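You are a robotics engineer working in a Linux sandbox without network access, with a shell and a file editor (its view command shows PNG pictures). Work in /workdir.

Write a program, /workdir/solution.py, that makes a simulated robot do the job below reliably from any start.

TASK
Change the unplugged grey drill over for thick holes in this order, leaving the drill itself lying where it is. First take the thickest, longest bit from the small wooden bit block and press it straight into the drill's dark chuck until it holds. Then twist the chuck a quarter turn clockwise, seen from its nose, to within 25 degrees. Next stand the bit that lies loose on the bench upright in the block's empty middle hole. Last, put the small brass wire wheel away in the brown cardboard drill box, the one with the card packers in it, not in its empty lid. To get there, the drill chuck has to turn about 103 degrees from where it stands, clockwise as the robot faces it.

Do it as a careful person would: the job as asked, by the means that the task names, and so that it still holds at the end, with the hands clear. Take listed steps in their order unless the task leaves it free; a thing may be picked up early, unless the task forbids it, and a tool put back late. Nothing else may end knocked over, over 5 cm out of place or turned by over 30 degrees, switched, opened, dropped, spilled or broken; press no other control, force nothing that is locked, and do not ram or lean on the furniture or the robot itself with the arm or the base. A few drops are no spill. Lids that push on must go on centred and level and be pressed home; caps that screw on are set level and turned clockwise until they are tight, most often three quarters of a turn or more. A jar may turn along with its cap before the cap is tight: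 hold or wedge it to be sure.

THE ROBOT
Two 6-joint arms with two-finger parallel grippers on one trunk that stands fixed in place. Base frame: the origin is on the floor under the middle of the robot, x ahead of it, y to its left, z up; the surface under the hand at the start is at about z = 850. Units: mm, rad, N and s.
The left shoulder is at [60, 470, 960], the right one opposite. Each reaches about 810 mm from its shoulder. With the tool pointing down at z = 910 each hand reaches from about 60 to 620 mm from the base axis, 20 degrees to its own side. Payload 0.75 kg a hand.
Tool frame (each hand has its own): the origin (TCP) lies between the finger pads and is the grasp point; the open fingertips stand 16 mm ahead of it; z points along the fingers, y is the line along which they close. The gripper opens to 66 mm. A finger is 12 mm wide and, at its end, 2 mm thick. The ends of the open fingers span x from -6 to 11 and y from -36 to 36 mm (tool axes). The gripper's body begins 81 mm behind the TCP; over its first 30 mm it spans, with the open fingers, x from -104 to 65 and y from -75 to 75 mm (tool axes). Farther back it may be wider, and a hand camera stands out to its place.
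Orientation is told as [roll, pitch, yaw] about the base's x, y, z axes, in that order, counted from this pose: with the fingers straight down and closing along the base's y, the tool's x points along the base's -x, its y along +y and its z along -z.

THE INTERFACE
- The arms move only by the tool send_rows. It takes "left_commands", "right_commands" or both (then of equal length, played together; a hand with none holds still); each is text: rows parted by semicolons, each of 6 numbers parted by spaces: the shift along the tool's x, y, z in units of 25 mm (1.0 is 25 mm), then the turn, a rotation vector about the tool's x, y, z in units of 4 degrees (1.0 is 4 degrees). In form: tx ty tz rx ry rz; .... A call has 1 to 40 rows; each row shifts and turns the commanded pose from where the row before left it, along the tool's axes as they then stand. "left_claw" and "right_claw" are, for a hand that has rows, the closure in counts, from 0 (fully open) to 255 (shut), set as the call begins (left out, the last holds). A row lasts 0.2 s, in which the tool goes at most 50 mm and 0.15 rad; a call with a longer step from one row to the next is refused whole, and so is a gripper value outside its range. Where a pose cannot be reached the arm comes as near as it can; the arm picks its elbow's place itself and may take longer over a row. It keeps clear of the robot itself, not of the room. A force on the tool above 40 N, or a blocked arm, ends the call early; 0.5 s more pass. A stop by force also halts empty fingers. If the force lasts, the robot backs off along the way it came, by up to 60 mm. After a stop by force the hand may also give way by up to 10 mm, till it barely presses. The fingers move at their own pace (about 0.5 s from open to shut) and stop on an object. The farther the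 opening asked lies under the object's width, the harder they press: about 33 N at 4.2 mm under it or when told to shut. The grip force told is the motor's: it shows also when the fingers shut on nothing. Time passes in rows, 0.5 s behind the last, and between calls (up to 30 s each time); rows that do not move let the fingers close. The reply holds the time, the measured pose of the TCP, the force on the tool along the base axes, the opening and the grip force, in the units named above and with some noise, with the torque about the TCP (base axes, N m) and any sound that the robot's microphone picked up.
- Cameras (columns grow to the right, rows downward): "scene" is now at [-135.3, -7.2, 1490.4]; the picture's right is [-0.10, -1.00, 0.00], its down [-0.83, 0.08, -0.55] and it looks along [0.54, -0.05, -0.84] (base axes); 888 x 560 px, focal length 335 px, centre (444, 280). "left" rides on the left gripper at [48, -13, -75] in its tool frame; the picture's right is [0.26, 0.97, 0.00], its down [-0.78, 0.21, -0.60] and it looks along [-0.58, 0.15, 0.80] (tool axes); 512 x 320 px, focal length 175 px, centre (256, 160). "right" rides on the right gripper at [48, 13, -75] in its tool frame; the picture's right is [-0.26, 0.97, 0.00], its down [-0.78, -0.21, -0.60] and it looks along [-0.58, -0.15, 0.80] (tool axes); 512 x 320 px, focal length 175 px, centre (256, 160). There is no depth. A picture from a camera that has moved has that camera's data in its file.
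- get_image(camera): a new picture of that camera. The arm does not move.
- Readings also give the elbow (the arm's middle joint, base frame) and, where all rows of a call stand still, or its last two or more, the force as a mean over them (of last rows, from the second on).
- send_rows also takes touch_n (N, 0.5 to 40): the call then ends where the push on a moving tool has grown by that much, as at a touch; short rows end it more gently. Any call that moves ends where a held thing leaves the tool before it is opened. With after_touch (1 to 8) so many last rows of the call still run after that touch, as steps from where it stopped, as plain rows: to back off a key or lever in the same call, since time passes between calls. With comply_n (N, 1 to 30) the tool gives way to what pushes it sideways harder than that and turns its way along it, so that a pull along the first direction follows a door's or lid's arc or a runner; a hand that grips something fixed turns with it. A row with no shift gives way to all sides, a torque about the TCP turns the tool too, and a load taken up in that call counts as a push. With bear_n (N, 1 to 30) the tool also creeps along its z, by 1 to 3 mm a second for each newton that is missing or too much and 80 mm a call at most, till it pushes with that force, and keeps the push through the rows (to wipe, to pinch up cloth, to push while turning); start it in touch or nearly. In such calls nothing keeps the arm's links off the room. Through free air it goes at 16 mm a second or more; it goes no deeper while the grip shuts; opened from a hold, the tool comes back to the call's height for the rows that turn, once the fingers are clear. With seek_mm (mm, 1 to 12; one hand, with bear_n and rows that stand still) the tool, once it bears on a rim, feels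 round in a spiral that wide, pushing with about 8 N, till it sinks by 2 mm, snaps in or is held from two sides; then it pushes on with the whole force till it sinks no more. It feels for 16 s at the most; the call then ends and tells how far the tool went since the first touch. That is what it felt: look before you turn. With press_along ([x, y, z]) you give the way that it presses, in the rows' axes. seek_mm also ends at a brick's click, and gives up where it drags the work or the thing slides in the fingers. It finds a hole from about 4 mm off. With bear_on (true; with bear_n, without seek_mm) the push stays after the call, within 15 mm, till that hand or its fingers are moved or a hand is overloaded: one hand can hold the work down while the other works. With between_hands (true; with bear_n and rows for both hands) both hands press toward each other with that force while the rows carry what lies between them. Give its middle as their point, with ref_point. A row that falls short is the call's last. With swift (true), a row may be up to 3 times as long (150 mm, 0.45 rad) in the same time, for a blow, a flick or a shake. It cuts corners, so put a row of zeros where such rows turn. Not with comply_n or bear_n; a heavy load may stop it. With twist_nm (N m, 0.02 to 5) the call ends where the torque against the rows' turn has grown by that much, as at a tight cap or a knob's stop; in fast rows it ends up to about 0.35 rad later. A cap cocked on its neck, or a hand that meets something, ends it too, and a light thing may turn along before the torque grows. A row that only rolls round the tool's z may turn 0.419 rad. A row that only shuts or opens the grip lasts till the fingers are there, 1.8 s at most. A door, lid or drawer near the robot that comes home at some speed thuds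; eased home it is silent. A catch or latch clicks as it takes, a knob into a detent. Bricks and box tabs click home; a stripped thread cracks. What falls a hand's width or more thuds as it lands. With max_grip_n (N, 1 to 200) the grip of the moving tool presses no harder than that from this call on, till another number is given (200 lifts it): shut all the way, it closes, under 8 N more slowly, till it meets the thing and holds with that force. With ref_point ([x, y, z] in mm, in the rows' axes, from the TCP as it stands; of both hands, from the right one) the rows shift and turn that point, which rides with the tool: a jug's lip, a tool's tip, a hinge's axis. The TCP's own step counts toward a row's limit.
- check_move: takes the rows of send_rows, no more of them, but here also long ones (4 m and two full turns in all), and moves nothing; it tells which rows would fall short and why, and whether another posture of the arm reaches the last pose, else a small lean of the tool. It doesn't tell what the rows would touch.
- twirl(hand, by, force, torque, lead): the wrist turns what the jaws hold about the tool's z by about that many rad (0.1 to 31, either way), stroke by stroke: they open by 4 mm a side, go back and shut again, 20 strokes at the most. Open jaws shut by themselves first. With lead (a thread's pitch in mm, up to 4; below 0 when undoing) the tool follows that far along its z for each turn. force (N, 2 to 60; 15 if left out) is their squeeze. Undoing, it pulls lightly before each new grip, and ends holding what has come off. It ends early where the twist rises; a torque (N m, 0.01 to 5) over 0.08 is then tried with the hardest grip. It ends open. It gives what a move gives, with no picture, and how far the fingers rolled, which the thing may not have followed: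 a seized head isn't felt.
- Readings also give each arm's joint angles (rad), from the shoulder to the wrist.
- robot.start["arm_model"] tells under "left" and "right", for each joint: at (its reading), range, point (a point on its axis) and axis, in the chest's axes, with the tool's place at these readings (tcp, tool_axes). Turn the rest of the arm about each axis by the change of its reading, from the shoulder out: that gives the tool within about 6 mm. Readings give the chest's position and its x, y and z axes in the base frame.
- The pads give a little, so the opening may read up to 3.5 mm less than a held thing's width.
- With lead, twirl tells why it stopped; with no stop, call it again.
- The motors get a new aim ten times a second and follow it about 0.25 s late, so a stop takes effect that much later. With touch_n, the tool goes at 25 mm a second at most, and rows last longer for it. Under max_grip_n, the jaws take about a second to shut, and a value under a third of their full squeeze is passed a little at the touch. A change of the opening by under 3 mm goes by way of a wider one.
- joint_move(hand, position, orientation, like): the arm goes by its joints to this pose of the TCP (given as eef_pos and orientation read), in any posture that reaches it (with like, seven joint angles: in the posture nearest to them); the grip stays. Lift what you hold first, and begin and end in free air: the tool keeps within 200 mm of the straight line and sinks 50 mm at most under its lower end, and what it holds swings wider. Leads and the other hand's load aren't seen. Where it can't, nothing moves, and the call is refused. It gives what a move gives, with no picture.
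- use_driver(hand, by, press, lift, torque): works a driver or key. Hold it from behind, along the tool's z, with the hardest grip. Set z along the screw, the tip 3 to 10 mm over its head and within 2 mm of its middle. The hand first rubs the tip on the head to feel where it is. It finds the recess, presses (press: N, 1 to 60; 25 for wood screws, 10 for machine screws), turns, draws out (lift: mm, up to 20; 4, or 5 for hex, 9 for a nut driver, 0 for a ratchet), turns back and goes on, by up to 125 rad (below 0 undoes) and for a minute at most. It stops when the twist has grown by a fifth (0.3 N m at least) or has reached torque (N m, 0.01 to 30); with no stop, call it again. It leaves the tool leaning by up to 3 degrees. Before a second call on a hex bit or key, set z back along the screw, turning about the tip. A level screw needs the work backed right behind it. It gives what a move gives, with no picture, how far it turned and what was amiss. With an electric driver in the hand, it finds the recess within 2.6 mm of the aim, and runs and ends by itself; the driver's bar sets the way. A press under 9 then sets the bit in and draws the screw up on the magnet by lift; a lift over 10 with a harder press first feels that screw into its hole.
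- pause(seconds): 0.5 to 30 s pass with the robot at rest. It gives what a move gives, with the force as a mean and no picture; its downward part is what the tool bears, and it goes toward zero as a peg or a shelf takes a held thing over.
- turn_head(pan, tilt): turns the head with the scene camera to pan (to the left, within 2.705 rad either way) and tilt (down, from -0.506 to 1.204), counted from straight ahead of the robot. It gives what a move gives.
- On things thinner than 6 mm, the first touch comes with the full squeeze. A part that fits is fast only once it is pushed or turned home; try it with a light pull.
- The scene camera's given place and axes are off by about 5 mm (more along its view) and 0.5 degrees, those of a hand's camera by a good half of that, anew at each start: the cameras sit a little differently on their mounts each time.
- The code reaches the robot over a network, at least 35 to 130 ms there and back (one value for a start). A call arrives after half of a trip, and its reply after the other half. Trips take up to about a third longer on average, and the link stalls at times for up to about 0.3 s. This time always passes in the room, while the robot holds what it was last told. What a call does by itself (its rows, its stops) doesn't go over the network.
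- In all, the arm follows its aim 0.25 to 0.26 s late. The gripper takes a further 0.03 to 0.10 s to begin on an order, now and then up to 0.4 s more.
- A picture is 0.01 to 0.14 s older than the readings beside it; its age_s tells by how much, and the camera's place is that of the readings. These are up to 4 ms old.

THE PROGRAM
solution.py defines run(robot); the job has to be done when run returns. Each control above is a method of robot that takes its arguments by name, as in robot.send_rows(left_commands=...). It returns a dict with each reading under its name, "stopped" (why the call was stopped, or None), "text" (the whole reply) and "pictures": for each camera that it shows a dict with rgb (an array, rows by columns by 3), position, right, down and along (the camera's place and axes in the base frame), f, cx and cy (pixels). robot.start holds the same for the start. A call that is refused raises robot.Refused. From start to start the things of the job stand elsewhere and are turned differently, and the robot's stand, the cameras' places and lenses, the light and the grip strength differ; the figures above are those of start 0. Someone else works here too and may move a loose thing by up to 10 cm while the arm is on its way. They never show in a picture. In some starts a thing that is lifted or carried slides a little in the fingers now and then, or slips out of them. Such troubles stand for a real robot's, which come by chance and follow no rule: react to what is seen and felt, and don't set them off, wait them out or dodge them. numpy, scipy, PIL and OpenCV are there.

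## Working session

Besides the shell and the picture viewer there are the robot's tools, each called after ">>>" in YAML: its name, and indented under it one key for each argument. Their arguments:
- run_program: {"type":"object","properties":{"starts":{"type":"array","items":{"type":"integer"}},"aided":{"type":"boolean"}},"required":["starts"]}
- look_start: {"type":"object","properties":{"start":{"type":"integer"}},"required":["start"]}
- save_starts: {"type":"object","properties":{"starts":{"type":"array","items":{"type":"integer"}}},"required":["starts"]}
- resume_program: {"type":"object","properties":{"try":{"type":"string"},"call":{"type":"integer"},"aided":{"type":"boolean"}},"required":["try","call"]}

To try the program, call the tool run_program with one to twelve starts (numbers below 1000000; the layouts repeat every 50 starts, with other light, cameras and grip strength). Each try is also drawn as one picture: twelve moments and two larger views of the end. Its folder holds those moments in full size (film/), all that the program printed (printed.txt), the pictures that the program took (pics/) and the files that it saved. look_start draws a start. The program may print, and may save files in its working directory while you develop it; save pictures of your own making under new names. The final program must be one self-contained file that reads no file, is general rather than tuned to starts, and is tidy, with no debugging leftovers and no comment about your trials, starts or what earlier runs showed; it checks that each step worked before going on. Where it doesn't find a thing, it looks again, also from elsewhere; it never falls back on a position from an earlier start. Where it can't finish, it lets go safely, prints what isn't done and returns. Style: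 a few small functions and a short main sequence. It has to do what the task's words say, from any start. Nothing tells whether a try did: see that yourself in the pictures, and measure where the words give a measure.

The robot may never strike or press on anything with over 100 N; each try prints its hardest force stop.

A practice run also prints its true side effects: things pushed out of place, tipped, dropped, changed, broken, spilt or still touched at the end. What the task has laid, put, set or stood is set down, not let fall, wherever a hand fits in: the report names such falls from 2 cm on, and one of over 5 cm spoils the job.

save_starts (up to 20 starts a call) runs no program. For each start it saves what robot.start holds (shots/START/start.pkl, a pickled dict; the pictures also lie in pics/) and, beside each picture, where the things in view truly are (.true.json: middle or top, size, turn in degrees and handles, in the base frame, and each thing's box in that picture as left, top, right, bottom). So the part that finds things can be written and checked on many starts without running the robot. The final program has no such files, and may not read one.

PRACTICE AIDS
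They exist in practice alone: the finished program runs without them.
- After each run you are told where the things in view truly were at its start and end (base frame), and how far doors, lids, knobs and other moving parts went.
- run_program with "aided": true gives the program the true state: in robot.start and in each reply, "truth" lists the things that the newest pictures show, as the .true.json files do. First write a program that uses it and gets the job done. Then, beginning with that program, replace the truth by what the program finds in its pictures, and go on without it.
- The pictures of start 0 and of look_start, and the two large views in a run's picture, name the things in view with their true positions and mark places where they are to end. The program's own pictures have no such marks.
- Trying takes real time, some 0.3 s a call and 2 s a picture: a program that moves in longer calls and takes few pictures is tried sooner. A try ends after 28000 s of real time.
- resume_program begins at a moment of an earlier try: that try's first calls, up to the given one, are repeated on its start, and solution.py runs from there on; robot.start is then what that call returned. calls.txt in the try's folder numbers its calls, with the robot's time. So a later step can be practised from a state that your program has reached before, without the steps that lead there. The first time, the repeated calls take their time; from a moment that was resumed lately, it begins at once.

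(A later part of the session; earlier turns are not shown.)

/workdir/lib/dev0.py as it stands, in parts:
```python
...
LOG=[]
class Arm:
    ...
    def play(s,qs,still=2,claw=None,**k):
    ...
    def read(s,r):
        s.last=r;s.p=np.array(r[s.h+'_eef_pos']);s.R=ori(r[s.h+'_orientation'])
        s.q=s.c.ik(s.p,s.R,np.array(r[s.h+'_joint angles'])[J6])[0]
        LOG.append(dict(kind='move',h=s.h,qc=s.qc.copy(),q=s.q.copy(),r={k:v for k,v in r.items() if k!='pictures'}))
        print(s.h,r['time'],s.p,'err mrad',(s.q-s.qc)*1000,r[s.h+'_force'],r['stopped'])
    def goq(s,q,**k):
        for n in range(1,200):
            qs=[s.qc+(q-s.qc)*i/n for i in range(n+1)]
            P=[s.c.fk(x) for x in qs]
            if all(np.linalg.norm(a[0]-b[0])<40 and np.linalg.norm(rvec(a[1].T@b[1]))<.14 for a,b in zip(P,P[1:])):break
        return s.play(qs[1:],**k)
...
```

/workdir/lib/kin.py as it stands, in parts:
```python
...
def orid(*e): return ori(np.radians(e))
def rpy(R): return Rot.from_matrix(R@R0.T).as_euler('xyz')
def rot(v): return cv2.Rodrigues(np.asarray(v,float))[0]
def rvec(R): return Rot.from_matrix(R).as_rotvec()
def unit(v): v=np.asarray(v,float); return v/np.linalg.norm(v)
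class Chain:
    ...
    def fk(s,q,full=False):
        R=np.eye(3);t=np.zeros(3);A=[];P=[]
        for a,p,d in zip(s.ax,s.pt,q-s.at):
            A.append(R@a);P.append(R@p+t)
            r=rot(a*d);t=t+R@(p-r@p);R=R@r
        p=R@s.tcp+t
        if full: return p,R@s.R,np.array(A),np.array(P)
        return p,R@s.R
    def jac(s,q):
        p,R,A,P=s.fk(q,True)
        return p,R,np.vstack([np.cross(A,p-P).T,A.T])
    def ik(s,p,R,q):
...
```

View /workdir/view/a.png

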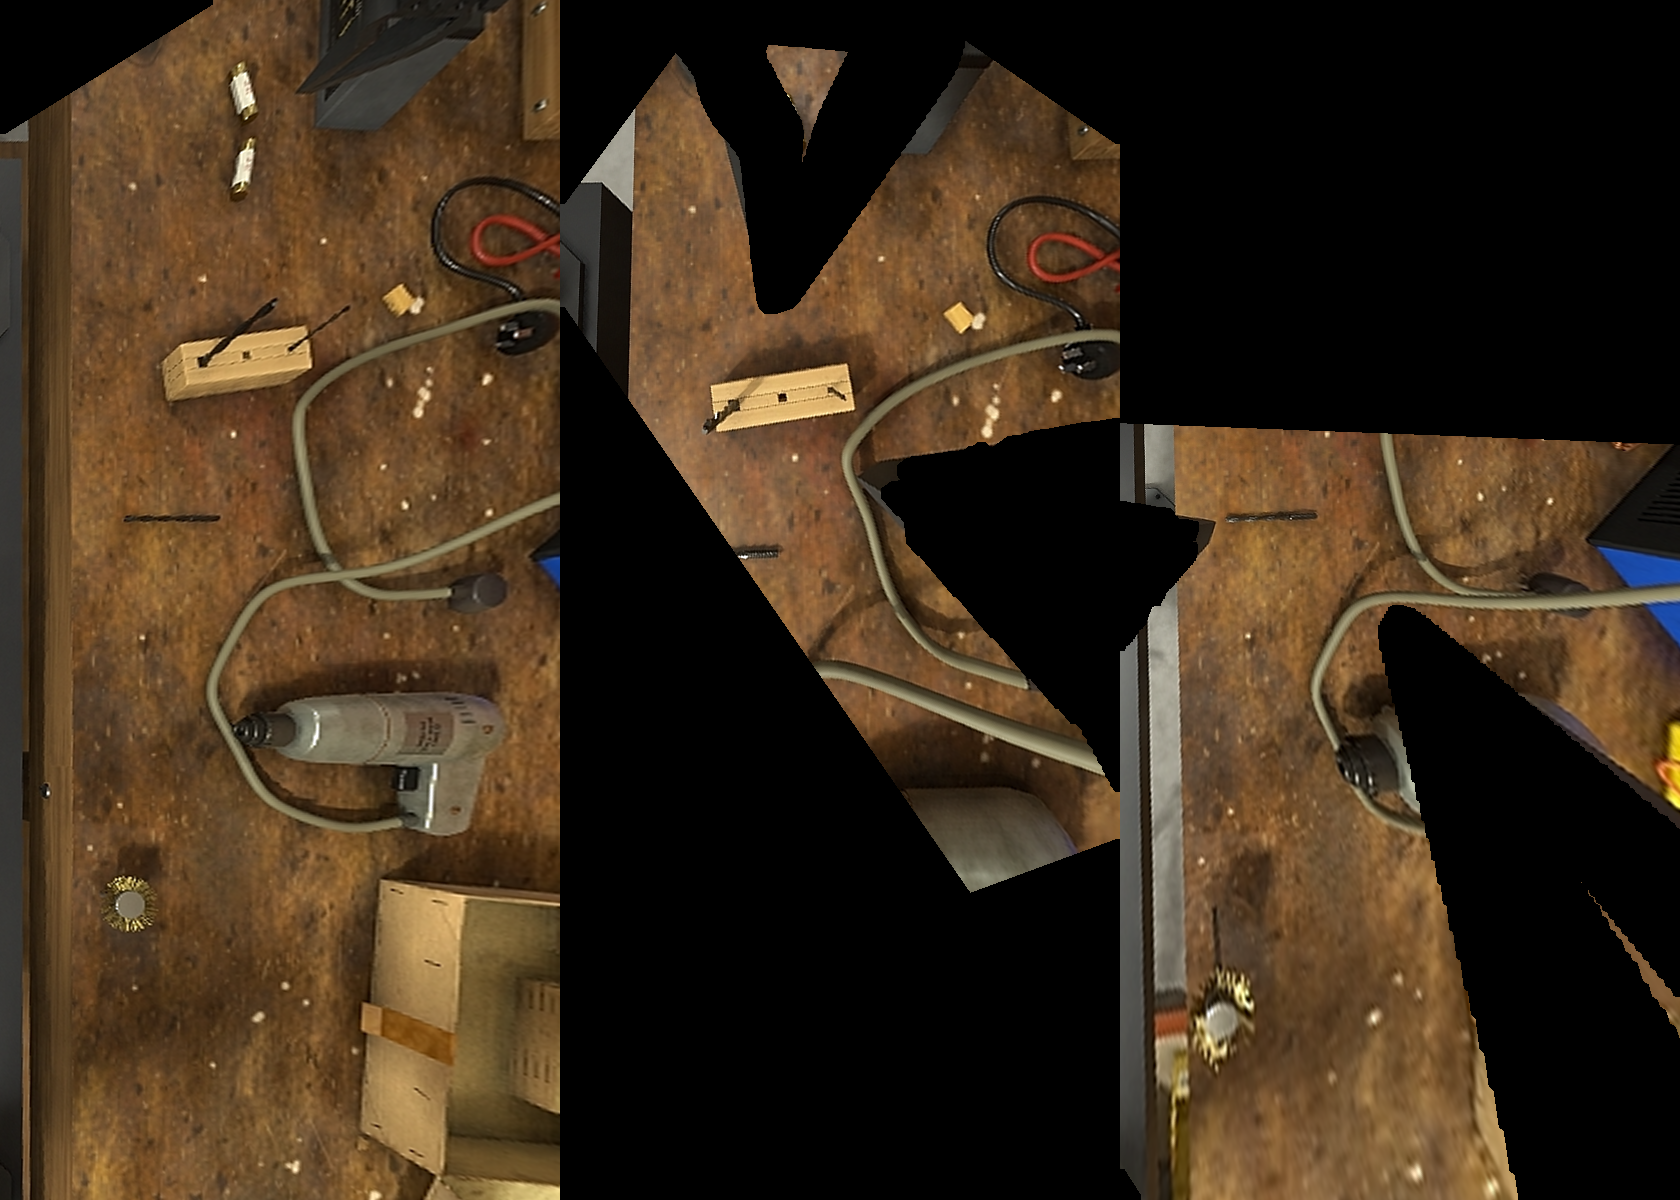

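```bash
cd /workdir; cat > tools/fit0.py <<'E'
import sys,pickle;sys.path.insert(0,'lib')
from kin import *
from scipy.optimize import least_squares
np.set_printoptions(precision=2,suppress=True,linewidth=200)
for run in sys.argv[1:]:
    L=pickle.load(open(f'runs/{run}/log.pkl','rb'))
    st=L[0]['r'];c=Chain(st,'right')
    pics=[l for l in L if l['kind'] in('scene','pic')]
    C,R,C0,RR0=pickle.load(open(f'runs/{run}/ba.pkl','rb'))
    mt=np.array([l['R'].T@(C0[i]-l['p']) for i,l in enumerate(pics) if i]);mR=Rot.from_matrix([l['R'].T@RR0[i] for i,l in enumerate(pics) if i>36]).mean().as_matrix()
    print('mount',np.median(mt,0),mt[37:].std(0));mt=np.median(mt,0)
    idx=list(range(1,len(pics)))
    Q=[];G=[];D=[]
    for i in idx:
        Rt=RR0[i]@mR.T;q=c.ik(C0[i]-Rt@mt,Rt,pics[i]['q'])[0];Q.append(q);D.append(pics[i]['qc']-q)
        p,Rt,A,P=c.fk(q,True)
        ms=[(1,.8,(P[1]+2*P[2])/3),(2,.32,(P[2]+P[3])/2),(3,.41,(P[3]+P[4])/2),(4,.115,P[4]+Rt[:,2]*45),(5,.6,p-Rt[:,2]*95-Rt[:,0]*10)]
        G.append([sum(np.cross(x-P[j],[0,0,-9.81e-3*m])@A[j] for k,m,x in ms if k>=j) for j in range(6)])
    Q=np.array(Q);G=np.array(G);D=np.array(D)
    def res(x,mode):
        out=[]
        for k,i in enumerate(idx):
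            dq=x[:6]*1e-3
            if 'g' in mode:dq=dq+x[19:25]*1e-3*G[k]
            if 'b' in mode:dq=dq+x[25:31]*1e-3*np.tanh(G[k]/0.05)
            if 'd' in mode:dq=dq+x[31:37]*1e-3*np.sign(Q[k]-Q[k-1])
            p,Rt=c.fk(Q[k]+dq)
            cam=p+Rt@(mt+x[6:9]);Rc=Rt@rot(x[9:12]*1e-3)@mR
            Rw=rot([0,0,x[14]*1e-3]);o=np.array([350,-150,850.])
            cam=o+Rw@(cam-o)*(1+x[15]*1e-3)+[x[12],x[13],x[16]];Rc=Rw@Rc
            out.append(np.r_[C[i]-cam,100*rvec(R[i]@Rc.T)]*(1 if i<38 else .3))
        return np.r_[np.ravel(out),x*1e-2]
    for mode in ['','g','gb','gd','gbd']:
        s=least_squares(res,np.zeros(37),args=(mode,),loss='soft_l1',f_scale=.5);x=s.x
        r=s.fun[:6*37].reshape(-1,6)
        print(mode,'rms',1.48*np.median(np.abs(r),0),'dq',x[:6],'mount',x[6:12],'w',x[12:17],'\n     g',x[19:25],'b',x[25:31],'d',x[31:])
E
python3 tools/fit0.py 005_start1 005_start2
```

```text
mount [ 48.32  12.56 -75.15] [0.18 0.1  0.18]
 rms [0.16 0.18 0.24 0.06 0.04 0.04] dq [  8.46   6.75 -12.25 -16.99 -40.61  -8.4 ] mount [-2.41  0.66 -1.48 -0.5   4.97 -8.47] w [-6.66  8.46  3.81  3.55 -1.43] 
     g [0. 0. 0. 0. 0. 0.] b [0. 0. 0. 0. 0. 0.] d [0. 0. 0. 0. 0. 0.]
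g rms [0.16 0.19 0.21 0.04 0.05 0.04] dq [  8.54   5.27 -15.64 -17.16 -40.35  -8.39] mount [-2.43  0.67 -1.43 -0.69  5.11 -8.44] w [-6.57  8.53  3.89  3.59 -1.57] 
     g [-0.    0.18  1.    1.74 -0.79  0.76] b [0. 0. 0. 0. 0. 0.] d [0. 0. 0. 0. 0. 0.]
gb rms [0.15 0.19 0.2  0.03 0.05 0.04] dq [  8.54   2.66  -7.78 -17.2  -40.25  -8.38] mount [-2.44  0.67 -1.43 -0.7   5.06 -8.46] w [-6.56  8.53  3.9   3.59 -1.6 ] 
     g [0.   0.18 0.96 0.47 1.47 0.02] b [-0.    2.56 -7.78  0.33 -0.46  0.2 ] d [0. 0. 0. 0. 0. 0.]
gd rms [0.18 0.14 0.21 0.05 0.06 0.05] dq [  8.51   4.93 -14.35 -17.16 -39.96  -8.43] mount [-2.46  0.66 -1.46 -0.62  5.02 -8.5 ] w [-6.47  8.66  3.86  3.93 -1.84] 
     g [-0.    0.13  0.69  1.33 -1.1   2.57] b [ 0.  0. -0. -0.  0.  0.] d [ 0.04 -0.03 -0.38 -0.04 -0.15 -0.04]
gbd rms [0.18 0.15 0.2  0.05 0.07 0.05] dq [  8.52   2.5   -7.13 -17.2  -39.8   -8.45] mount [-2.47  0.66 -1.46 -0.61  4.95 -8.5 ] w [-6.46  8.66  3.87  3.96 -1.9 ] 
     g [-0.    0.14  0.64 -0.44  1.16  0.03] b [ 0.    2.33 -7.11  0.45 -0.47  0.52] d [ 0.04 -0.04 -0.39 -0.05 -0.14 -0.07]
mount [ 48.5   12.37 -75.19] [0.12 0.13 0.13]
 rms [0.17 0.19 0.97 0.2  0.3  0.07] dq [ 13.33   5.69  -2.79 -70.94   1.27   7.17] mount [-2.21  0.78  0.1   0.82  0.09  7.12] w [-3.62  6.46 10.04  4.33 -0.88] 
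     g [0. 0. 0. 0. 0. 0.] b [0. 0. 0. 0. 0. 0.] d [0. 0. 0. 0. 0. 0.]
g rms [0.18 0.21 0.74 0.22 0.23 0.09] dq [ 13.43   2.05 -16.72 -71.08   1.84   7.13] mount [-2.23  0.79  0.19  0.53  0.25  7.06] w [-3.56  6.48 10.17  4.1  -1.12] 
     g [ 0.    0.57  3.92  0.88 -3.53  0.52] b [0. 0. 0. 0. 0. 0.] d [0. 0. 0. 0. 0. 0.]
gb rms [0.19 0.21 0.74 0.23 0.21 0.09] dq [ 13.44   1.13  -8.64 -71.01   1.8    7.16] mount [-2.22  0.79  0.19  0.51  0.34  7.06] w [-3.57  6.46 10.17  4.1  -1.11] 
     g [-0.    0.57  4.05  3.37 -2.46  0.04] b [ 0.    0.98 -8.59 -0.63 -0.22  0.03] d [0. 0. 0. 0. 0. 0.]
gd rms [0.22 0.18 0.73 0.21 0.21 0.09] dq [ 13.4    1.11 -15.91 -71.     2.52   7.02] mount [-2.29  0.76  0.18  0.66  0.12  6.96] w [-3.42  6.67 10.12  4.6  -1.52] 
     g [ 0.    0.6   3.76 -0.01 -4.54  3.51] b [ 0. -0. -0.  0.  0.  0.] d [ 0.09 -0.22 -0.52 -0.22 -0.44 -0.3 ]
gbd rms [0.22 0.15 0.73 0.22 0.21 0.08] dq [ 13.4    0.54  -8.29 -70.94   2.56   7.04] mount [-2.28  0.76  0.18  0.65  0.2   6.94] w [-3.43  6.66 10.12  4.6  -1.54] 
     g [-0.    0.61  3.91  2.01 -3.22  0.11] b [ 0.    0.54 -8.23 -0.51 -0.26  0.55] d [ 0.09 -0.24 -0.51 -0.22 -0.43 -0.3 ]
```

```bash
cd /workdir; sed -e "s/for mode in \[.*\]:/for mode in ['']:/" tools/fit0.py > tools/fit1.py; cat >> tools/fit1.py <<'E'
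        for k in np.argsort(G[:37,1]):
            p,Rt,A,P=c.fk(Q[k],True);t=A[1];rad=np.cross(t,[0,0,1]);B=np.array([rad,t,[0,0,1]])
            print(k,Q[k],G[k,1:5],'%.0f %.0f'%(np.linalg.norm((p-P[1])[:2]),np.linalg.norm((P[4]-P[1])[:2])),B@r[k,:3],B@r[k,3:]*10)
E
python3 tools/fit1.py 005_start2
```

```text
mount [ 48.5   12.37 -75.19] [0.12 0.13 0.13]
 rms [0.17 0.19 0.97 0.2  0.3  0.07] dq [ 13.33   5.69  -2.79 -70.94   1.27   7.17] mount [-2.21  0.78  0.1   0.82  0.09  7.12] w [-3.62  6.46 10.04  4.33 -0.88] 
     g [0. 0. 0. 0. 0. 0.] b [0. 0. 0. 0. 0. 0.] d [0. 0. 0. 0. 0. 0.]
7 [ 0.68 -0.45  2.13 -0.25  1.28  0.13] [2.12 3.58 0.16 0.17] 264 223 [ 0.03 -0.03 -0.24] [-1.86 -2.78  0.34]
33 [ 0.48 -0.34  2.21 -0.35  0.55 -2.34] [2.83 3.69 0.09 0.38] 379 243 [ 0.09 -0.12  0.76] [-1.33 -2.83 -1.12]
17 [ 0.82 -0.27  2.05 -0.72  1.52 -0.79] [ 2.87  3.31  0.4  -0.08] 282 271 [-0.06  0.14  0.24] [-1.44 -0.55 -0.29]
27 [ 0.48 -0.26  1.98 -0.21  1.35 -1.8 ] [3.05 3.42 0.08 0.03] 295 278 [0.01 0.22 0.69] [-0.04 -3.26 -0.38]
19 [ 1.12 -0.26  2.06 -0.41  1.24 -0.7 ] [3.09 3.45 0.2  0.09] 305 274 [-0.24 -0.06 -0.59] [-2.18  0.92 -0.24]
24 [ 0.68 -0.14  1.83  0.24  1.33 -1.37] [ 3.84  3.49 -0.21  0.09] 343 316 [0.14 0.26 0.09] [-1.78 -1.02  0.18]
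32 [ 0.56 -0.06  1.81  0.07  1.26 -2.75] [ 4.23  3.41 -0.07  0.04] 365 338 [0.12 0.08 0.78] [-1.66 -1.85 -0.87]
11 [ 0.95 -0.04  1.65 -0.21  1.56  0.06] [4.38 3.46 0.14 0.03] 343 347 [-0.09  0.17 -0.55] [-2.2  -0.4   0.41]
0 [0.13 0.07 1.86 0.75 1.58 0.79] [ 4.61  3.06 -0.4  -0.21] 336 361 [-0.1  -0.15  0.96] [ 0.79 -4.52 -2.73]
8 [ 0.64  0.07  1.72 -0.15  1.85  0.01] [ 4.63  3.08  0.1  -0.26] 280 373 [-0.03  0.   -0.02] [-1.02 -2.39 -0.86]
25 [ 0.91  0.03  1.64 -0.58  1.35 -1.72] [4.84 3.49 0.31 0.05] 410 368 [ 0.08  0.04 -0.05] [-1.35  0.5  -0.73]
2 [-0.04  0.08  1.62  0.42  1.69  0.38] [ 4.89  3.29 -0.25 -0.11] 343 380 [-0.11 -0.09  1.18] [ 2.47 -5.37 -0.93]
26 [ 0.91  0.05  1.65 -0.6   1.19 -1.63] [5.   3.57 0.3  0.12] 438 371 [-0.17 -0.04  0.06] [-1.81  0.66 -0.06]
9 [ 1.2   0.06  1.63 -0.08  1.19  0.88] [5.11 3.61 0.09 0.21] 428 375 [-0.33  0.04 -1.59] [-3.48  1.13 -0.19]
10 [0.63 0.06 1.55 0.27 1.31 0.12] [ 5.16  3.63 -0.16  0.2 ] 427 379 [-0.02  0.04  0.18] [-1.03 -2.7  -0.41]
28 [ 1.24  0.14  1.69 -0.7   1.39 -1.57] [ 5.24  3.29  0.37 -0.08] 407 391 [-0.16 -0.35 -0.83] [-2.46  2.48 -1.2 ]
34 [ 0.95  0.08  1.6  -0.23  1.07 -2.1 ] [5.27 3.63 0.09 0.22] 462 383 [-0.06  0.13 -0.4 ] [-2.27  0.5  -0.6 ]
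14 [ 0.41  0.14  1.47 -0.18  1.71 -0.5 ] [ 5.31  3.36  0.09 -0.06] 369 400 [0.06 0.27 0.65] [ 0.17 -3.28  0.19]
4 [0.63 0.15 1.56 0.06 1.53 0.39] [ 5.38  3.38 -0.02 -0.01] 381 400 [ 0.05 -0.05  0.14] [-1.53 -2.62 -0.71]
21 [ 0.88  0.18  1.54 -0.54  1.77 -1.06] [ 5.38  3.19  0.29 -0.19] 359 409 [-0.34  0.2   0.17] [-1.83 -0.09 -0.13]
16 [ 0.39  0.16  1.55  0.14  1.59 -1.15] [ 5.39  3.31 -0.15 -0.08] 374 404 [ 0.23 -0.    0.89] [ 0.28 -3.   -1.24]
36 [ 1.17  0.16  1.6  -0.52  1.48 -1.38] [ 5.4   3.32  0.28 -0.07] 399 402 [ 0.01 -0.16 -0.74] [-2.33  1.93 -0.58]
15 [ 0.74  0.17  1.46 -0.06  1.35 -0.88] [ 5.7   3.56 -0.    0.14] 441 410 [ 0.1  -0.02  0.22] [-1.33 -1.27 -0.32]
1 [ 0.96  0.16  1.47 -0.03  1.13  0.87] [5.77 3.7  0.06 0.28] 479 406 [-0.26 -0.04 -0.38] [-2.64 -0.53 -0.46]
29 [ 1.02  0.22  1.59 -0.7   1.2  -1.72] [5.81 3.43 0.35 0.02] 466 414 [ 0.07 -0.22 -0.07] [-2.23  1.44 -1.03]
6 [ 1.19  0.18  1.46 -0.01  1.15  1.03] [5.84 3.67 0.06 0.26] 480 411 [ 0.05  0.07 -1.61] [-3.07  1.19 -0.48]
5 [ 0.71  0.28  1.37 -0.13  1.96  0.17] [ 5.88  3.16  0.09 -0.25] 349 439 [-0.07 -0.17  0.19] [-1.37 -1.63 -0.36]
22 [ 1.39  0.31  1.51 -0.67  1.87 -0.91] [ 5.91  3.03  0.36 -0.28] 366 439 [-0.28 -0.2  -1.11] [-1.81  3.47 -0.93]
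3 [0.54 0.29 1.25 0.29 2.   0.34] [ 5.98  3.21 -0.16 -0.2 ] 367 443 [-0.02  0.27  0.66] [-0.52 -3.1  -0.7 ]
31 [ 0.76  0.28  1.32 -0.13  1.71 -2.04] [ 5.98  3.29  0.03 -0.14] 407 439 [0.05 0.14 0.24] [-1.48 -0.63 -0.27]
12 [ 0.47  0.31  1.35 -0.06  1.85 -0.35] [ 6.09  3.23  0.02 -0.18] 376 447 [ 0.22 -0.11  0.77] [ 0.48 -3.08 -0.79]
13 [ 0.43  0.31  1.31  0.29  1.69 -0.71] [ 6.23  3.36 -0.23 -0.06] 419 447 [0.13 0.06 0.95] [ 0.19 -3.05 -0.63]
30 [ 1.06  0.29  1.22 -0.12  1.31 -1.79] [6.39 3.62 0.02 0.2 ] 506 443 [ 0.4   0.03 -0.67] [-2.16  1.36  0.17]
20 [ 0.61  0.52  0.87  0.18  2.08 -1.38] [ 7.07  3.16 -0.16 -0.2 ] 432 497 [0.25 0.05 0.69] [-0.3  -1.55 -0.48]
18 [ 0.68  0.49  0.98  0.14  1.74 -0.71] [ 7.17  3.41 -0.13  0.  ] 480 492 [0.21 0.01 0.24] [-1.01 -1.81 -0.22]
35 [ 1.31  0.74  0.53 -0.53  1.72 -2.04] [8.12 3.32 0.27 0.09] 563 534 [ 0.29  0.23 -1.52] [-2.17  3.64  0.25]
23 [ 1.07  0.82  0.43 -0.14  1.81 -1.38] [8.36 3.32 0.03 0.06] 560 545 [-0.17  0.1  -0.89] [-1.75  0.84 -0.25]
```

```bash
cd /workdir; sed -i -e "s/Rw=rot(\[0,0,x\[14\]\*1e-3\])/Rw=rot(np.array([x[17],x[18],x[14]])*1e-3)/" -e "s/for mode in \[.*\]:/for mode in ['','g','gbd']:/" tools/fit0.py; python3 tools/fit0.py 005_start1 005_start2
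python3 - <<'E'
import pickle,numpy as np
np.set_printoptions(precision=1,suppress=True,linewidth=200)
L=pickle.load(open('/workdir/runs/005_start1/log.pkl','rb'))
M=[l for l in L if l['kind']=='move' and l['h']=='right']
for a,b in list(zip(M,M[1:]))[:16]:
    print((b['qc']-a['qc'])*100,(b['q']-b['qc'])*1000)
E
```

```text
mount [ 48.32  12.56 -75.15] [0.18 0.1  0.18]
 rms [0.16 0.16 0.16 0.08 0.06 0.05] dq [  8.36   6.48 -12.06 -16.22 -40.62  -8.4 ] mount [-2.41  0.64 -1.47 -0.68  4.85 -8.47] w [-6.32  8.27  3.87  3.64 -1.51] 
     g [0. 0. 0. 0. 0. 0.] b [0. 0. 0. 0. 0. 0.] d [0. 0. 0. 0. 0. 0.]
g rms [0.15 0.16 0.14 0.06 0.06 0.05] dq [  8.42   6.26 -13.16 -16.39 -40.56  -8.4 ] mount [-2.42  0.65 -1.41 -0.74  4.93 -8.44] w [-6.23  8.39  3.91  3.51 -1.22] 
     g [ 0.    0.09  0.37  1.66 -0.24  0.63] b [0. 0. 0. 0. 0. 0.] d [0. 0. 0. 0. 0. 0.]
gbd rms [0.16 0.14 0.15 0.07 0.05 0.05] dq [  8.41   3.07  -5.99 -16.51 -40.14  -8.42] mount [-2.44  0.64 -1.44 -0.67  4.76 -8.48] w [-6.15  8.51  3.9   3.75 -1.4 ] 
     g [-0.    0.04  0.05 -1.15  1.28 -0.03] b [-0.    3.09 -5.97  0.67 -0.36  0.42] d [-0.01  0.03 -0.28 -0.02 -0.09 -0.01]
mount [ 48.5   12.37 -75.19] [0.12 0.13 0.13]
 rms [0.08 0.11 0.16 0.04 0.05 0.05] dq [ 12.65   7.15  -1.86 -66.51   0.89   6.99] mount [-2.16  0.67  0.26  0.44 -0.66  6.92] w [-1.84  5.6  10.27  4.07  0.17] 
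     g [0. 0. 0. 0. 0. 0.] b [0. 0. 0. 0. 0. 0.] d [0. 0. 0. 0. 0. 0.]
g rms [0.09 0.11 0.15 0.02 0.05 0.05] dq [ 12.68   6.55  -2.73 -66.59   1.07   7.  ] mount [-2.17  0.67  0.23  0.43 -0.68  6.92] w [-1.8   5.66 10.3   4.09  0.09] 
     g [-0.    0.08  0.27 -0.14 -0.88  1.11] b [0. 0. 0. 0. 0. 0.] d [0. 0. 0. 0. 0. 0.]
gbd rms [0.1  0.11 0.15 0.03 0.05 0.04] dq [ 12.67   3.24  -1.56 -66.53   1.1    6.98] mount [-2.17  0.67  0.21  0.46 -0.73  6.92] w [-1.85  5.6  10.29  4.2  -0.03] 
     g [-0.    0.09  0.32 -2.02 -1.5   0.12] b [ 0.    3.24 -1.54  0.35  0.02  0.28] d [-0.11 -0.08 -0.   -0.17 -0.16 -0.07]
[  3.4  61.2  -7.7  74.5 -17.6  69. ] [ -6.2 -11.6  10.8  -0.7   3.6  -7.8]
[ 81.9  10.7 -39.3 -76.8 -44.8   6.9] [-8.  -3.  -2.1  4.1  9.9 -1.8]
[-100.   -12.9   16.3   43.6   56.7  -49. ] [-3.7 26.  -3.3  8.1 -3.5 -1.6]
[ 58.3  24.2 -36.4 -12.4  31.2  -4.3] [-3.9 -6.1  5.2  3.2 -3.4  0.8]
[  9.4 -16.9  30.  -23.3 -47.3   5.7] [ -7.   27.7 -11.7   7.8  10.1 -13.2]
[  8.1  16.5 -19.3 -19.4  43.6 -21.9] [-6.4 -4.9 -3.3  3.9  1.7 -0.4]
[ 47.5 -14.1   9.8  13.5 -82.   86.4] [-3.3 31.  -9.6 -2.3 12.2 -3.3]
[-51.4 -61.1  67.1 -25.2  13.9 -90.6] [ -6.4   7.3  -5.6  14.   -3.3 -11.3]
[ -3.6  54.6 -42.6  10.2  56.6 -11.8] [  3.7 -10.2   7.6  -0.3  -8.1  -0.1]
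[ 55.5  -4.3  -9.5   8.6 -67.   87.3] [-2.9 16.1  2.  -4.8  9.9 -8. ]
[-56.6   2.7  -7.7  33.7  12.3 -76.4] [ 2.   7.9 -2.3 -2.5  1.6  5.4]
[ 32.5 -11.7  10.9 -47.8  26.1  -5.9] [-3.5 21.7 -7.8  2.3 -0.7  3.8]
[-49.4  35.4 -29.4  15.2  28.6 -40.6] [ 0.5 -6.5  4.4  2.3 -4.3  0.2]
[ -3.4  -2.6  -4.6  34.9 -17.1 -36.7] [-0.9 21.3  5.5  2.4  1.3 -2.8]
[ -1.8 -15.7  15.3 -48.9   2.9  22.3] [ -3.2  23.5  -5.   10.5  -3.  -13.4]
[ 32.7   6.6  -1.3  13.8 -36.5 -39.9] [-13.7  -5.4   2.7   5.2   7.7 -10. ]
```

```bash
cd /workdir; cat > solution.py <<'E'
import sys;sys.path.insert(0,'/workdir/lib')
from dev0 import *
def run(robot):
    sys.stdout=open('out.txt','w')
    LOG.append(dict(kind='start',r=robot.start))
    L,Rr=Arm(robot,'left'),Arm(robot,'right')
    L.goq(L.c.ik(np.array([250,450,1100.]),orid(0,0,0),L.q)[0])
    q0=Rr.c.ik(np.array([300,-150,1020.]),orid(0,-20,0),Rr.qc)[0]
    Rr.goq(q0)
    print('still1')
    for i in range(14): Rr.play([],still=1)
    print('still8')
    for i in range(8): Rr.play([],still=8)
    print('pause')
    for i in range(6): Rr.read(robot.pause(seconds=.5))
    print('other hand')
    for i in range(4): Rr.read(robot.send_rows(left_commands='0 0 0 0 0 0'))
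    print('joint_move')
    p,R=Rr.c.fk(q0)
    for i in range(8): Rr.read(robot.joint_move(hand='right',position=list(p),orientation=list(rpy(R))))
    for j in (0,1,2,4):
        print('joint',j)
        for d in [1]*10+[-1]*14:
            Rr.qc[j]+=d*[.001,.004,.002,0,.002][j];p,R=Rr.c.fk(Rr.qc)
            Rr.read(robot.joint_move(hand='right',position=list(p),orientation=list(rpy(R))))
    pickle.dump(LOG,open('log.pkl','wb'));sys.stdout.flush()
E
```

```text
(no output)
```

>>> run_program:
  starts: [1]

```text
start 1: the program ran to its end; ended at 121 s after 138 calls; force stops 0; side effects: none; picture: runs/006_start1/film.png
truly, at the start (base frame, mm): drill chuck nose middle [367.0, -70.0, 883.0], turned 90.0 degrees; drill chuck middle [387.0, -71.0, 883.0], turned to 1.0 degrees (shut 0.0, open 360.0); medium drill bit middle [316.0, -280.0, 853.0], turned -90.0 degrees; bit block slot top [343.0, -209.0, 857.0], turned -23.0 degrees; wire wheel middle [403.0, 71.0, 874.0], turned -71.0 degrees; cardboard drill box top [619.0, 210.0, 853.0], turned -85.0 degrees; thin drill bit middle [304.0, -193.0, 899.0], turned -23.0 degrees; thick drill bit middle [382.0, -225.0, 911.0], turned -23.0 degrees; drill bit block middle [343.0, -209.0, 865.0], turned -23.0 degrees; electric drill middle [494.0, -37.0, 877.0], turned 0.0 degrees; drill trigger middle [525.0, -24.0, 874.0], slid to -0.0 (shut 0.0, open 7.0); grey drill cord middle [541.0, -265.0, 896.0]; drill plug middle [584.0, -200.0, 871.0], turned -90.0 degrees; cardboard drill box middle [619.0, 210.0, 887.0], turned -85.0 degrees
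truly, at the end (base frame, mm): drill chuck nose middle [367.0, -70.0, 883.0], turned 90.0 degrees; drill chuck middle [387.0, -71.0, 883.0], turned to 1.0 degrees (shut 0.0, open 360.0); medium drill bit middle [316.0, -280.0, 853.0], turned -90.0 degrees; bit block slot top [343.0, -209.0, 857.0], turned -23.0 degrees; wire wheel middle [403.0, 71.0, 874.0], turned -71.0 degrees; cardboard drill box top [619.0, 210.0, 853.0], turned -85.0 degrees; thin drill bit middle [304.0, -193.0, 899.0], turned -23.0 degrees; thick drill bit middle [382.0, -225.0, 911.0], turned -23.0 degrees; drill bit block middle [343.0, -209.0, 865.0], turned -23.0 degrees; electric drill middle [494.0, -37.0, 877.0], turned 0.0 degrees; drill trigger middle [525.0, -24.0, 874.0], slid to -0.0 (shut 0.0, open 7.0); grey drill cord middle [541.0, -265.0, 896.0]; drill plug middle [584.0, -200.0, 871.0], turned -90.0 degrees; timber batten middle [300.0, 720.0, 870.0], turned -88.0 degrees; cardboard box lid middle [598.0, 465.0, 926.0], turned -85.0 degrees; marked pine block middle [490.0, 700.0, 867.0], turned -86.0 degrees
truly, parts that move: drill chuck turns from 0 (shut) to 360 (open) degrees: 1 at the start, 1 to 1 on the way, 1 at the end; drill trigger slides from 0 (shut) to 7 (open) mm: -0 at the start, -0 to -0 on the way, -0 at the end
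```

```bash
cd /workdir; cat runs/006_start1/out.txt | sed -e 's/right //; s/err mrad//; s/None//; s/  */ /g' | head -46
```

```text
left 3.8 [ 253. 451.6 1098.8] [-29.1 14. -4.96 19. -0.52 -22.8 ] [9.0, -1.8, 9.0] 
5.7 [ 300.1 -151. 1024.4] [ -4.08 -10.48 -2.02 6.03 1.82 -2.9 ] [0.8, 0.0, 6.9] 
still1
6.5 [ 300. -151. 1024.1] [-3.57 -9.91 -1.7 5.44 2.05 -1.97] [1.6, 0.2, 6.7] 
7.2 [ 300.1 -150.8 1023.8] [-3.55 -9.03 -1.76 5.35 1.27 -1.68] [1.2, 0.2, 5.7] 
8.0 [ 300.1 -150.8 1023.6] [-3.48 -8.75 -1.45 5.16 1.02 -3.25] [0.0, -0.1, 6.1] 
8.7 [ 300. -150.8 1023.4] [-3.23 -8.8 -0.71 5.05 0.44 -2.79] [0.1, -0.8, 5.2] 
9.5 [ 299.9 -151. 1023.4] [-3.25 -9.52 0.17 5.03 0.29 -2.75] [0.1, -0.6, 5.2] 
10.2 [ 299.8 -151. 1023.3] [-2.75 -9.05 -0.07 4.51 1.14 -2.04] [-0.6, -0.3, 3.4] 
11.0 [ 299.8 -151. 1023.1] [-2.75 -8.95 0.48 4.44 0.52 -1.83] [-0.1, -1.3, 4.1] 
11.8 [ 299.7 -151. 1022.9] [-2.5 -9. 1.22 4.33 -0.06 -1.36] [1.0, -1.1, 3.8] 
12.5 [ 299.7 -150.9 1022.6] [-3.48 -8.44 1.09 6.67 -0.57 -4.75] [-0.1, -2.5, 3.4] 
13.2 [ 299.6 -150.9 1022.5] [-3.23 -8.54 1.55 6.59 -0.84 -4.39] [-0.4, -0.7, 3.5] 
14.0 [ 299.6 -150.9 1022.3] [-2.71 -7.3 0.7 5.62 0.78 -3.47] [0.0, -1.9, 2.8] 
14.8 [ 299.6 -150.9 1022.2] [-2.71 -7.24 0.97 5.59 0.47 -3.37] [-0.4, -1.7, 2.0] 
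15.5 [ 299.6 -150.9 1022.1] [-2.71 -7.19 1.24 5.55 0.16 -3.26] [-1.5, -2.4, 4.0] 
16.2 [ 299.7 -151. 1022. ] [-3.08 -7.27 1.68 5.57 -0.29 -3.51] [0.1, -2.2, 2.3] 
still8
18.4 [ 299.7 -151. 1021.7] [-3.08 -7.11 2.49 5.47 -1.22 -3.19] [-0.7, -2.9, 1.6] 
20.5 [ 299.6 -151. 1021.5] [-2.41 -6.21 2.07 4.61 0.06 -3.08] [-0.8, -2.8, 2.3] 
22.7 [ 299.6 -150.8 1021.3] [-2.14 -5.53 1.92 4.52 -0.36 -2.65] [-1.0, -4.0, 1.7] 
24.8 [ 299.6 -150.8 1021.1] [-2.14 -5.43 2.46 4.45 -0.98 -2.43] [-0.3, -3.4, 1.8] 
27.0 [ 299.6 -150.8 1020.9] [-2.14 -5.32 3. 4.38 -1.6 -2.22] [-1.4, -2.4, 1.6] 
29.1 [ 299.5 -150.7 1020.8] [-1.77 -5.13 3.11 4.3 -1.76 -1.75] [-0.8, -2.4, 1.6] 
31.3 [ 299.4 -150.7 1020.6] [-1. -4.04 2.45 3.29 -0.1 -0.58] [0.0, -2.2, 0.9] 
33.4 [ 299.4 -150.7 1020.5] [-1. -3.99 2.72 3.25 -0.41 -0.47] [-0.4, -2.2, 1.5] 
pause
34.5 [ 299.4 -150.7 1020.4] [-1. -3.93 2.99 3.22 -0.72 -0.36] [-0.4, -1.3, 1.2] 
35.5 [ 299.4 -150.6 1020.4] [-1.05 -4.03 3.12 3.52 -1.37 -2.38] [-0.9, -1.5, 0.9] 
36.6 [ 299.4 -150.6 1020.3] [-1.05 -3.97 3.39 3.48 -1.68 -2.27] [-0.2, -2.7, 0.3] 
37.6 [ 299.4 -150.6 1020.3] [-1.05 -3.97 3.39 3.48 -1.68 -2.27] [-1.0, -3.2, 0.6] 
38.7 [ 299.4 -150.6 1020.2] [-1.05 -3.92 3.66 3.45 -1.99 -2.17] [-0.3, -2.4, 0.2] 
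39.7 [ 299.4 -150.6 1020.2] [-1.05 -3.92 3.66 3.45 -1.99 -2.17] [-1.4, -1.9, 0.7] 
other hand
40.5 [ 299.4 -150.6 1020.1] [-1.05 -3.86 3.93 3.42 -2.3 -2.06] [-0.7, -1.6, 1.4] 
41.2 [ 299.4 -150.6 1020.1] [-1.05 -3.86 3.93 3.42 -2.3 -2.06] [-0.6, -2.8, 1.1] 
42.0 [ 299.5 -150.6 1020.1] [-1.3 -3.71 3.74 3.45 -2.34 -2.31] [-1.3, -2.9, 0.2] 
42.7 [ 299.6 -150.7 1020.1] [-1.67 -3.84 3.9 3.51 -2.49 -2.67] [-0.7, -1.7, -0.1] 
joint_move
43.5 [ 299.7 -150.2 1018.2] [-0.41 1.88 3.08 1.65 -1.77 0.57] [-2.7, -4.2, 0.8] 
44.2 [ 299.7 -150.4 1017.9] [-1.32 2.55 2.81 3.24 -0.72 -0.68] [-0.9, -5.6, -0.3] 
45.0 [ 299.6 -150.4 1017.8] [-1.25 2.07 3.74 3.46 -1.74 -2.43] [-2.9, -4.7, 0.2] 
45.7 [ 299.6 -150.4 1017.8] [-0.73 3.2 2.35 2.57 0.5 -1.73] [-2.2, -4.6, -0.7] 
46.5 [ 299.6 -150.4 1017.7] [-0.73 3.26 2.62 2.54 0.19 -1.62] [-2.7, -5.5, 0.1] 
47.2 [ 299.5 -150.6 1017.5] [-0.75 2.65 4.04 2.45 -0.59 -1.37] [-3.0, -5.7, 0.1] 
48.0 [ 299.5 -150.6 1017.5] [-0.75 2.65 4.04 2.45 -0.59 -1.37] [-2.3, -6.3, -0.2] 
```

```bash
cd /workdir; python3 - <<'E'
import sys,pickle;sys.path.insert(0,'lib')
from kin import *
np.set_printoptions(precision=1,suppress=True,linewidth=220)
L=pickle.load(open('/workdir/runs/006_start1/log.pkl','rb'))
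c=Chain(L[0]['r'],'right')
M=[l for l in L if l['kind']=='move' and l['h']=='right'][-96:]
for k,j in enumerate((0,1,2,4)):
    m=M[24*k:24*k+24]
    J=c.jac(m[0]['qc'])[2][:3,j]
    P=np.array([x['r']['right_eef_pos'] for x in m])
    print(j,'lever',np.linalg.norm(J));print(np.array([(x['qc'][j]-m[0]['qc'][j])*1000 for x in m]));print((P-P[0])@J/(J@J)*1000);print(np.array([(x['q'][j]-m[0]['qc'][j])*1000 for x in m]))
E
```

```text
0 lever 399.99998545484095
[ 0.  1.  2.  3.  4.  5.  6.  7.  8.  9.  8.  7.  6.  5.  4.  3.  2.  1.  0. -1. -2. -3. -4. -5.]
[0.  0.2 0.2 2.4 2.6 5.1 5.1 5.3 7.8 7.8 8.  8.  8.  8.  7.3 7.1 6.8 6.8 4.8 4.6 4.4 2.6 2.6 0. ]
[-1.7 -1.5 -1.9  0.3  0.9  3.   3.6  3.9  6.6  7.   6.3  6.3  6.3  6.3  5.8  6.6  5.3  5.3  3.2  3.   2.9  2.5  2.5 -0.2]
1 lever 399.98241137755537
[  0.   4.   8.  12.  16.  20.  24.  28.  32.  36.  32.  28.  24.  20.  16.  12.   8.   4.  -0.  -4.  -8. -12. -16. -20.]
[ 0.   2.8  5.9  7.1 12.5 18.6 19.1 24.9 26.5 34.5 34.4 34.3 34.5 33.7 33.5 33.2 33.1 32.8 28.8 27.6 21.8 21.3 14.3 11.7]
[ 3.3  5.6  9.1 10.3 15.6 21.5 23.6 28.6 30.1 37.3 37.6 38.6 38.6 37.3 36.9 37.1 36.9 36.8 33.3 31.3 26.  25.6 18.5 15.6]
2 lever 405.5138424287199
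[  0.   2.   4.   6.   8.  10.  12.  14.  16.  18.  16.  14.  12.  10.   8.   6.   4.   2.   0.  -2.  -4.  -6.  -8. -10.]
[ 0.   0.2  2.   4.2  5.8  5.8  7.2  9.8  9.8 14.9 15.4 15.3 14.9 14.5 13.6 11.3  7.5  6.   4.9  1.9  0.6 -2.3 -3.2 -6.6]
[ 3.3  4.1  5.4  9.5 10.3 10.4 12.9 15.5 16.5 20.7 21.9 21.8 21.  21.6 21.3 17.9 13.3 13.2 12.4  8.5  7.4  5.   4.1  0.5]
4 lever 199.80425000939397
[  0.   2.   4.   6.   8.  10.  12.  14.  16.  18.  16.  14.  12.  10.   8.   6.   4.   2.   0.  -2.  -4.  -6.  -8. -10.]
[  0.   -0.6  -1.4  -1.5  -1.6   1.5   1.4  11.9  11.8  11.2  11.7  11.3  11.2  10.8   6.2   6.1   5.3   4.7  -1.1  -1.6  -2.3  -9.6 -10.1 -10.2]
[ 1.9  2.6  1.   1.3  1.7  4.6  5.2 15.2 15.5 15.2 15.1 15.5 15.8 16.5 10.  10.3 11.  10.3  3.6  4.   4.8 -1.9 -3.7 -3.4]
```

```bash
cd /workdir; python3 - <<'E'
import sys,pickle;sys.path.insert(0,'lib')
from kin import *
np.set_printoptions(precision=2,suppress=True,linewidth=220)
L=pickle.load(open('/workdir/runs/006_start1/log.pkl','rb'))
c=Chain(L[0]['r'],'right')
M=[l for l in L if l['kind']=='move' and l['h']=='right'][-96:]
def tau(x): return c.jac(x['q'])[2].T@np.r_[np.array(x['r'].get('right_mean force',x['r']['right_force']))/1000,x['r']['right_ft_torque']]
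for k,j in enumerate((0,1,2,4)):
    m=M[24*k:24*k+24]
    print(np.array([tau(x)[j] for x in m]))
m=M[72:]
print(np.array([x['r']['right_eef_pos']-c.fk(m[0]['qc'])[0] for x in m]).T)
print(np.array([c.fk(x['qc'])[0]-c.fk(m[0]['qc'])[0] for x in m]).T)
for run in ('005_start1','005_start2'):
  L=pickle.load(open(f'/workdir/runs/{run}/log.pkl','rb'));c=Chain(L[0]['r'],'right')
  M=[l for l in L if l['kind']=='move' and l['h']=='right']
  T=np.array([tau(x) for x in M]);E=np.array([x['q']-x['qc'] for x in M]);ok=np.abs(E).max(1)<.04;T=T[ok];E=E[ok]
  for j in range(6):
    a=np.polyfit(T[:,j],E[:,j],1);print(j,1/a[0],a[1]*1e3,np.std(E[:,j])*1e3,np.std(E[:,j]-np.polyval(a,T[:,j]))*1e3,T[:,j].std())
E
```

```text
[-0.66 -0.57 -0.24 -0.53 -0.65 -0.71  0.28 -0.2  -0.41 -0.42 -0.34 -0.21 -0.02 -0.25  0.32  0.14  0.32  0.35 -0.29  0.33 -0.25 -0.19 -0.16 -0.71]
[-1.41  0.22 -1.4  -1.85 -0.83  0.32 -0.93 -0.67 -1.41 -0.26  0.05  0.19 -0.14  0.81  0.27  1.39  0.37  1.61  0.82  1.79  0.57  2.32  0.8   1.74]
[-4.21 -4.01 -4.48 -4.43 -0.99 -3.62 -4.35 -4.35 -3.55 -4.44 -3.1   0.46  1.99  2.63  2.8   2.36  2.1   2.9   2.31  2.67  2.7   2.99  2.01  2.27]
[-0.34 -0.33 -0.4  -1.33 -1.3  -1.21 -1.34  0.68 -0.55 -1.27 -1.62 -0.31 -0.27  0.78 -0.32  0.42  0.15  0.22 -0.81 -0.69  0.7  -0.98 -0.51  0.55]
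[[ -0.93  -0.93  -0.83  -0.83  -0.83  -1.63  -1.63  -1.33  -1.33  -1.33  -1.33  -1.43  -1.43  -1.73  -1.33  -1.33  -1.23  -1.23  -0.83  -0.83  -0.83  -0.23  -0.23  -0.23]
 [ -0.61  -0.51  -0.41  -0.41  -0.41  -0.71  -0.71  -3.21  -3.21  -3.11  -3.21  -3.11  -3.11  -2.91  -2.11  -2.11  -2.01  -1.91  -0.81  -0.71  -0.61   0.69   0.79   0.79]
 [-13.82 -13.62 -13.42 -13.32 -13.22 -13.52 -13.32 -12.92 -12.82 -12.62 -12.62 -12.52 -12.42 -12.32 -12.02 -11.92 -11.72 -11.62 -11.52 -11.42 -11.22 -10.92 -10.82 -10.72]]
[[ 0.   -0.15 -0.3  -0.46 -0.61 -0.76 -0.92 -1.07 -1.22 -1.38 -1.22 -1.07 -0.92 -0.76 -0.61 -0.46 -0.3  -0.15  0.    0.15  0.3   0.45  0.6   0.76]
 [ 0.   -0.36 -0.73 -1.09 -1.46 -1.82 -2.19 -2.55 -2.91 -3.28 -2.91 -2.55 -2.19 -1.82 -1.46 -1.09 -0.73 -0.36  0.    0.36  0.73  1.09  1.46  1.82]
 [ 0.   -0.06 -0.13 -0.19 -0.25 -0.31 -0.37 -0.43 -0.48 -0.54 -0.48 -0.43 -0.37 -0.31 -0.25 -0.19 -0.13 -0.06  0.    0.06  0.13  0.19  0.26  0.33]]
0 1415.9418178854726 -1.406238035783998 4.756619157046853 4.712489238701413 0.9153064319537741
1 346.12830317533803 6.264843360347722 13.847506169513084 13.488972031554114 1.0836116152483757
2 980.5219785542129 0.8137645564181523 8.000880759591483 7.1604206416237055 3.500129625682302
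3 423.49362005681957 1.7673325856545898 5.273000670858699 5.145867363773064 0.48740144551915093
4 2767.262265693377 1.309509841312709 5.081384172030091 5.008697399868849 2.3698745188148838
5 63.1446531270659 -2.551352990123146 5.477863303831621 5.418364766480807 0.05084260792121579
0 -1036.249896493815 -1.7095831195480093 4.2998858782796345 4.2264844036568805 0.8197831495077829
1 224.91223946134886 4.2343865942579875 15.172717706102395 14.375612342058808 1.0915343980491516
2 928.1753207815409 -0.17269388922570253 8.875595732175595 8.096224442458595 3.3757200967898573
3 604.8184950666137 1.3111836085809214 6.235227212514309 6.178363824128486 0.5081479144261104
4 1719.2549593723852 1.5465260601817046 6.023769047915409 5.879146085978516 2.255722026168916
5 43.80985120728072 -1.8133951928975751 6.272026703442766 6.185261096526236 0.045546743546120684
```

```bash
cd /workdir; cat > solution.py <<'E'
import sys;sys.path.insert(0,'/workdir/lib')
from dev0 import *
def run(robot):
    sys.stdout=open('out.txt','w')
    LOG.append(dict(kind='start',r=robot.start))
    L,Rr=Arm(robot,'left'),Arm(robot,'right')
    L.goq(L.c.ik(np.array([250,450,1100.]),orid(0,0,0),L.q)[0])
    q0=Rr.c.ik(np.array([300,-150,1020.]),orid(0,-20,0),Rr.qc)[0]
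    Rr.goq(q0)
    Rr.read(robot.pause(seconds=20))
    for j in (0,1,2,4):
        for d in [1]*30+[-1]*20:
            q=Rr.qc.copy();q[j]+=d*[.0005,.002,.001,0,.001][j]
            Rr.play([q],still=0)
    pickle.dump(LOG,open('log.pkl','wb'));sys.stdout.flush()
E
cat > tools/t2.py <<'E'
import sys,pickle;sys.path.insert(0,'lib')
from kin import *
L=pickle.load(open(sys.argv[1]+'/log.pkl','rb'))
c=Chain(L[0]['r'],'right')
M=[l for l in L if l['kind']=='move' and l['h']=='right'][-200:]
im=np.full((900,1300,3),255,np.uint8)
for k,j in enumerate((0,1,2,4)):
    m=M[50*k:50*k+50]
    J=c.jac(m[0]['qc'])[2][:3,j];u=unit(J);v=unit(np.cross(u,[.3,.1,1]));w=np.cross(u,v)
    P=np.array([x['r']['right_eef_pos'] for x in m]);C=np.array([c.fk(x['qc'])[0] for x in m])
    sc=300/np.abs((C-C[0])@u).max()
    ox,oy=20+650*(k%2),380+450*(k//2)
    for mm in range(-2,int(330/sc)):cv2.line(im,(ox,int(oy-mm*sc)),(ox+600,int(oy-mm*sc)),(220,220,220))
    for y,col in (((C-C[0])@u,(0,0,0)),((P-P[0])@u,(0,0,255)),((P-P[0])@v,(0,160,0)),((P-P[0])@w,(255,0,0))):
        pts=np.c_[ox+np.arange(50)*12,oy-y*sc].astype(np.int32);cv2.polylines(im,[pts],False,col)
        for p in pts:cv2.circle(im,tuple(int(a) for a in p),2,col,-1)
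cv2.imwrite('view/a.png',im)
E
```

```text
(no output)
```

>>> run_program:
  starts: [1]
  aided: true

```text
start 1: the program ran to its end; ended at 177 s after 203 calls; force stops 0; side effects: none; picture: runs/007_start1/film.png
truly, at the start (base frame, mm): drill chuck nose middle [367.0, -70.0, 883.0], turned 90.0 degrees; drill chuck middle [387.0, -71.0, 883.0], turned to 1.0 degrees (shut 0.0, open 360.0); medium drill bit middle [316.0, -280.0, 853.0], turned -90.0 degrees; bit block slot top [343.0, -209.0, 857.0], turned -23.0 degrees; wire wheel middle [403.0, 71.0, 874.0], turned -71.0 degrees; cardboard drill box top [619.0, 210.0, 853.0], turned -85.0 degrees; thin drill bit middle [304.0, -193.0, 899.0], turned -23.0 degrees; thick drill bit middle [382.0, -225.0, 911.0], turned -23.0 degrees; drill bit block middle [343.0, -209.0, 865.0], turned -23.0 degrees; electric drill middle [494.0, -37.0, 877.0], turned 0.0 degrees; drill trigger middle [525.0, -24.0, 874.0], slid to -0.0 (shut 0.0, open 7.0); grey drill cord middle [541.0, -265.0, 896.0]; drill plug middle [584.0, -200.0, 871.0], turned -90.0 degrees; cardboard drill box middle [619.0, 210.0, 887.0], turned -85.0 degrees
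truly, at the end (base frame, mm): drill chuck nose middle [367.0, -70.0, 883.0], turned 90.0 degrees; drill chuck middle [387.0, -71.0, 883.0], turned to 1.0 degrees (shut 0.0, open 360.0); medium drill bit middle [316.0, -280.0, 853.0], turned -90.0 degrees; bit block slot top [343.0, -209.0, 857.0], turned -23.0 degrees; wire wheel middle [403.0, 71.0, 874.0], turned -71.0 degrees; cardboard drill box top [619.0, 210.0, 853.0], turned -85.0 degrees; thin drill bit middle [304.0, -193.0, 899.0], turned -23.0 degrees; thick drill bit middle [382.0, -225.0, 911.0], turned -23.0 degrees; drill bit block middle [343.0, -209.0, 865.0], turned -23.0 degrees; electric drill middle [494.0, -37.0, 877.0], turned 0.0 degrees; drill trigger middle [525.0, -24.0, 874.0], slid to -0.0 (shut 0.0, open 7.0); grey drill cord middle [541.0, -265.0, 896.0]; drill plug middle [584.0, -200.0, 871.0], turned -90.0 degrees; timber batten middle [300.0, 720.0, 870.0], turned -88.0 degrees; cardboard box lid middle [598.0, 465.0, 926.0], turned -85.0 degrees; marked pine block middle [490.0, 700.0, 867.0], turned -86.0 degrees
truly, parts that move: drill chuck turns from 0 (shut) to 360 (open) degrees: 1 at the start, 1 to 1 on the way, 1 at the end; drill trigger slides from 0 (shut) to 7 (open) mm: -0 at the start, -0 to -0 on the way, -0 at the end
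```

```bash
cd /workdir; python3 tools/t2.py runs/007_start1
```

```text
(no output)
```

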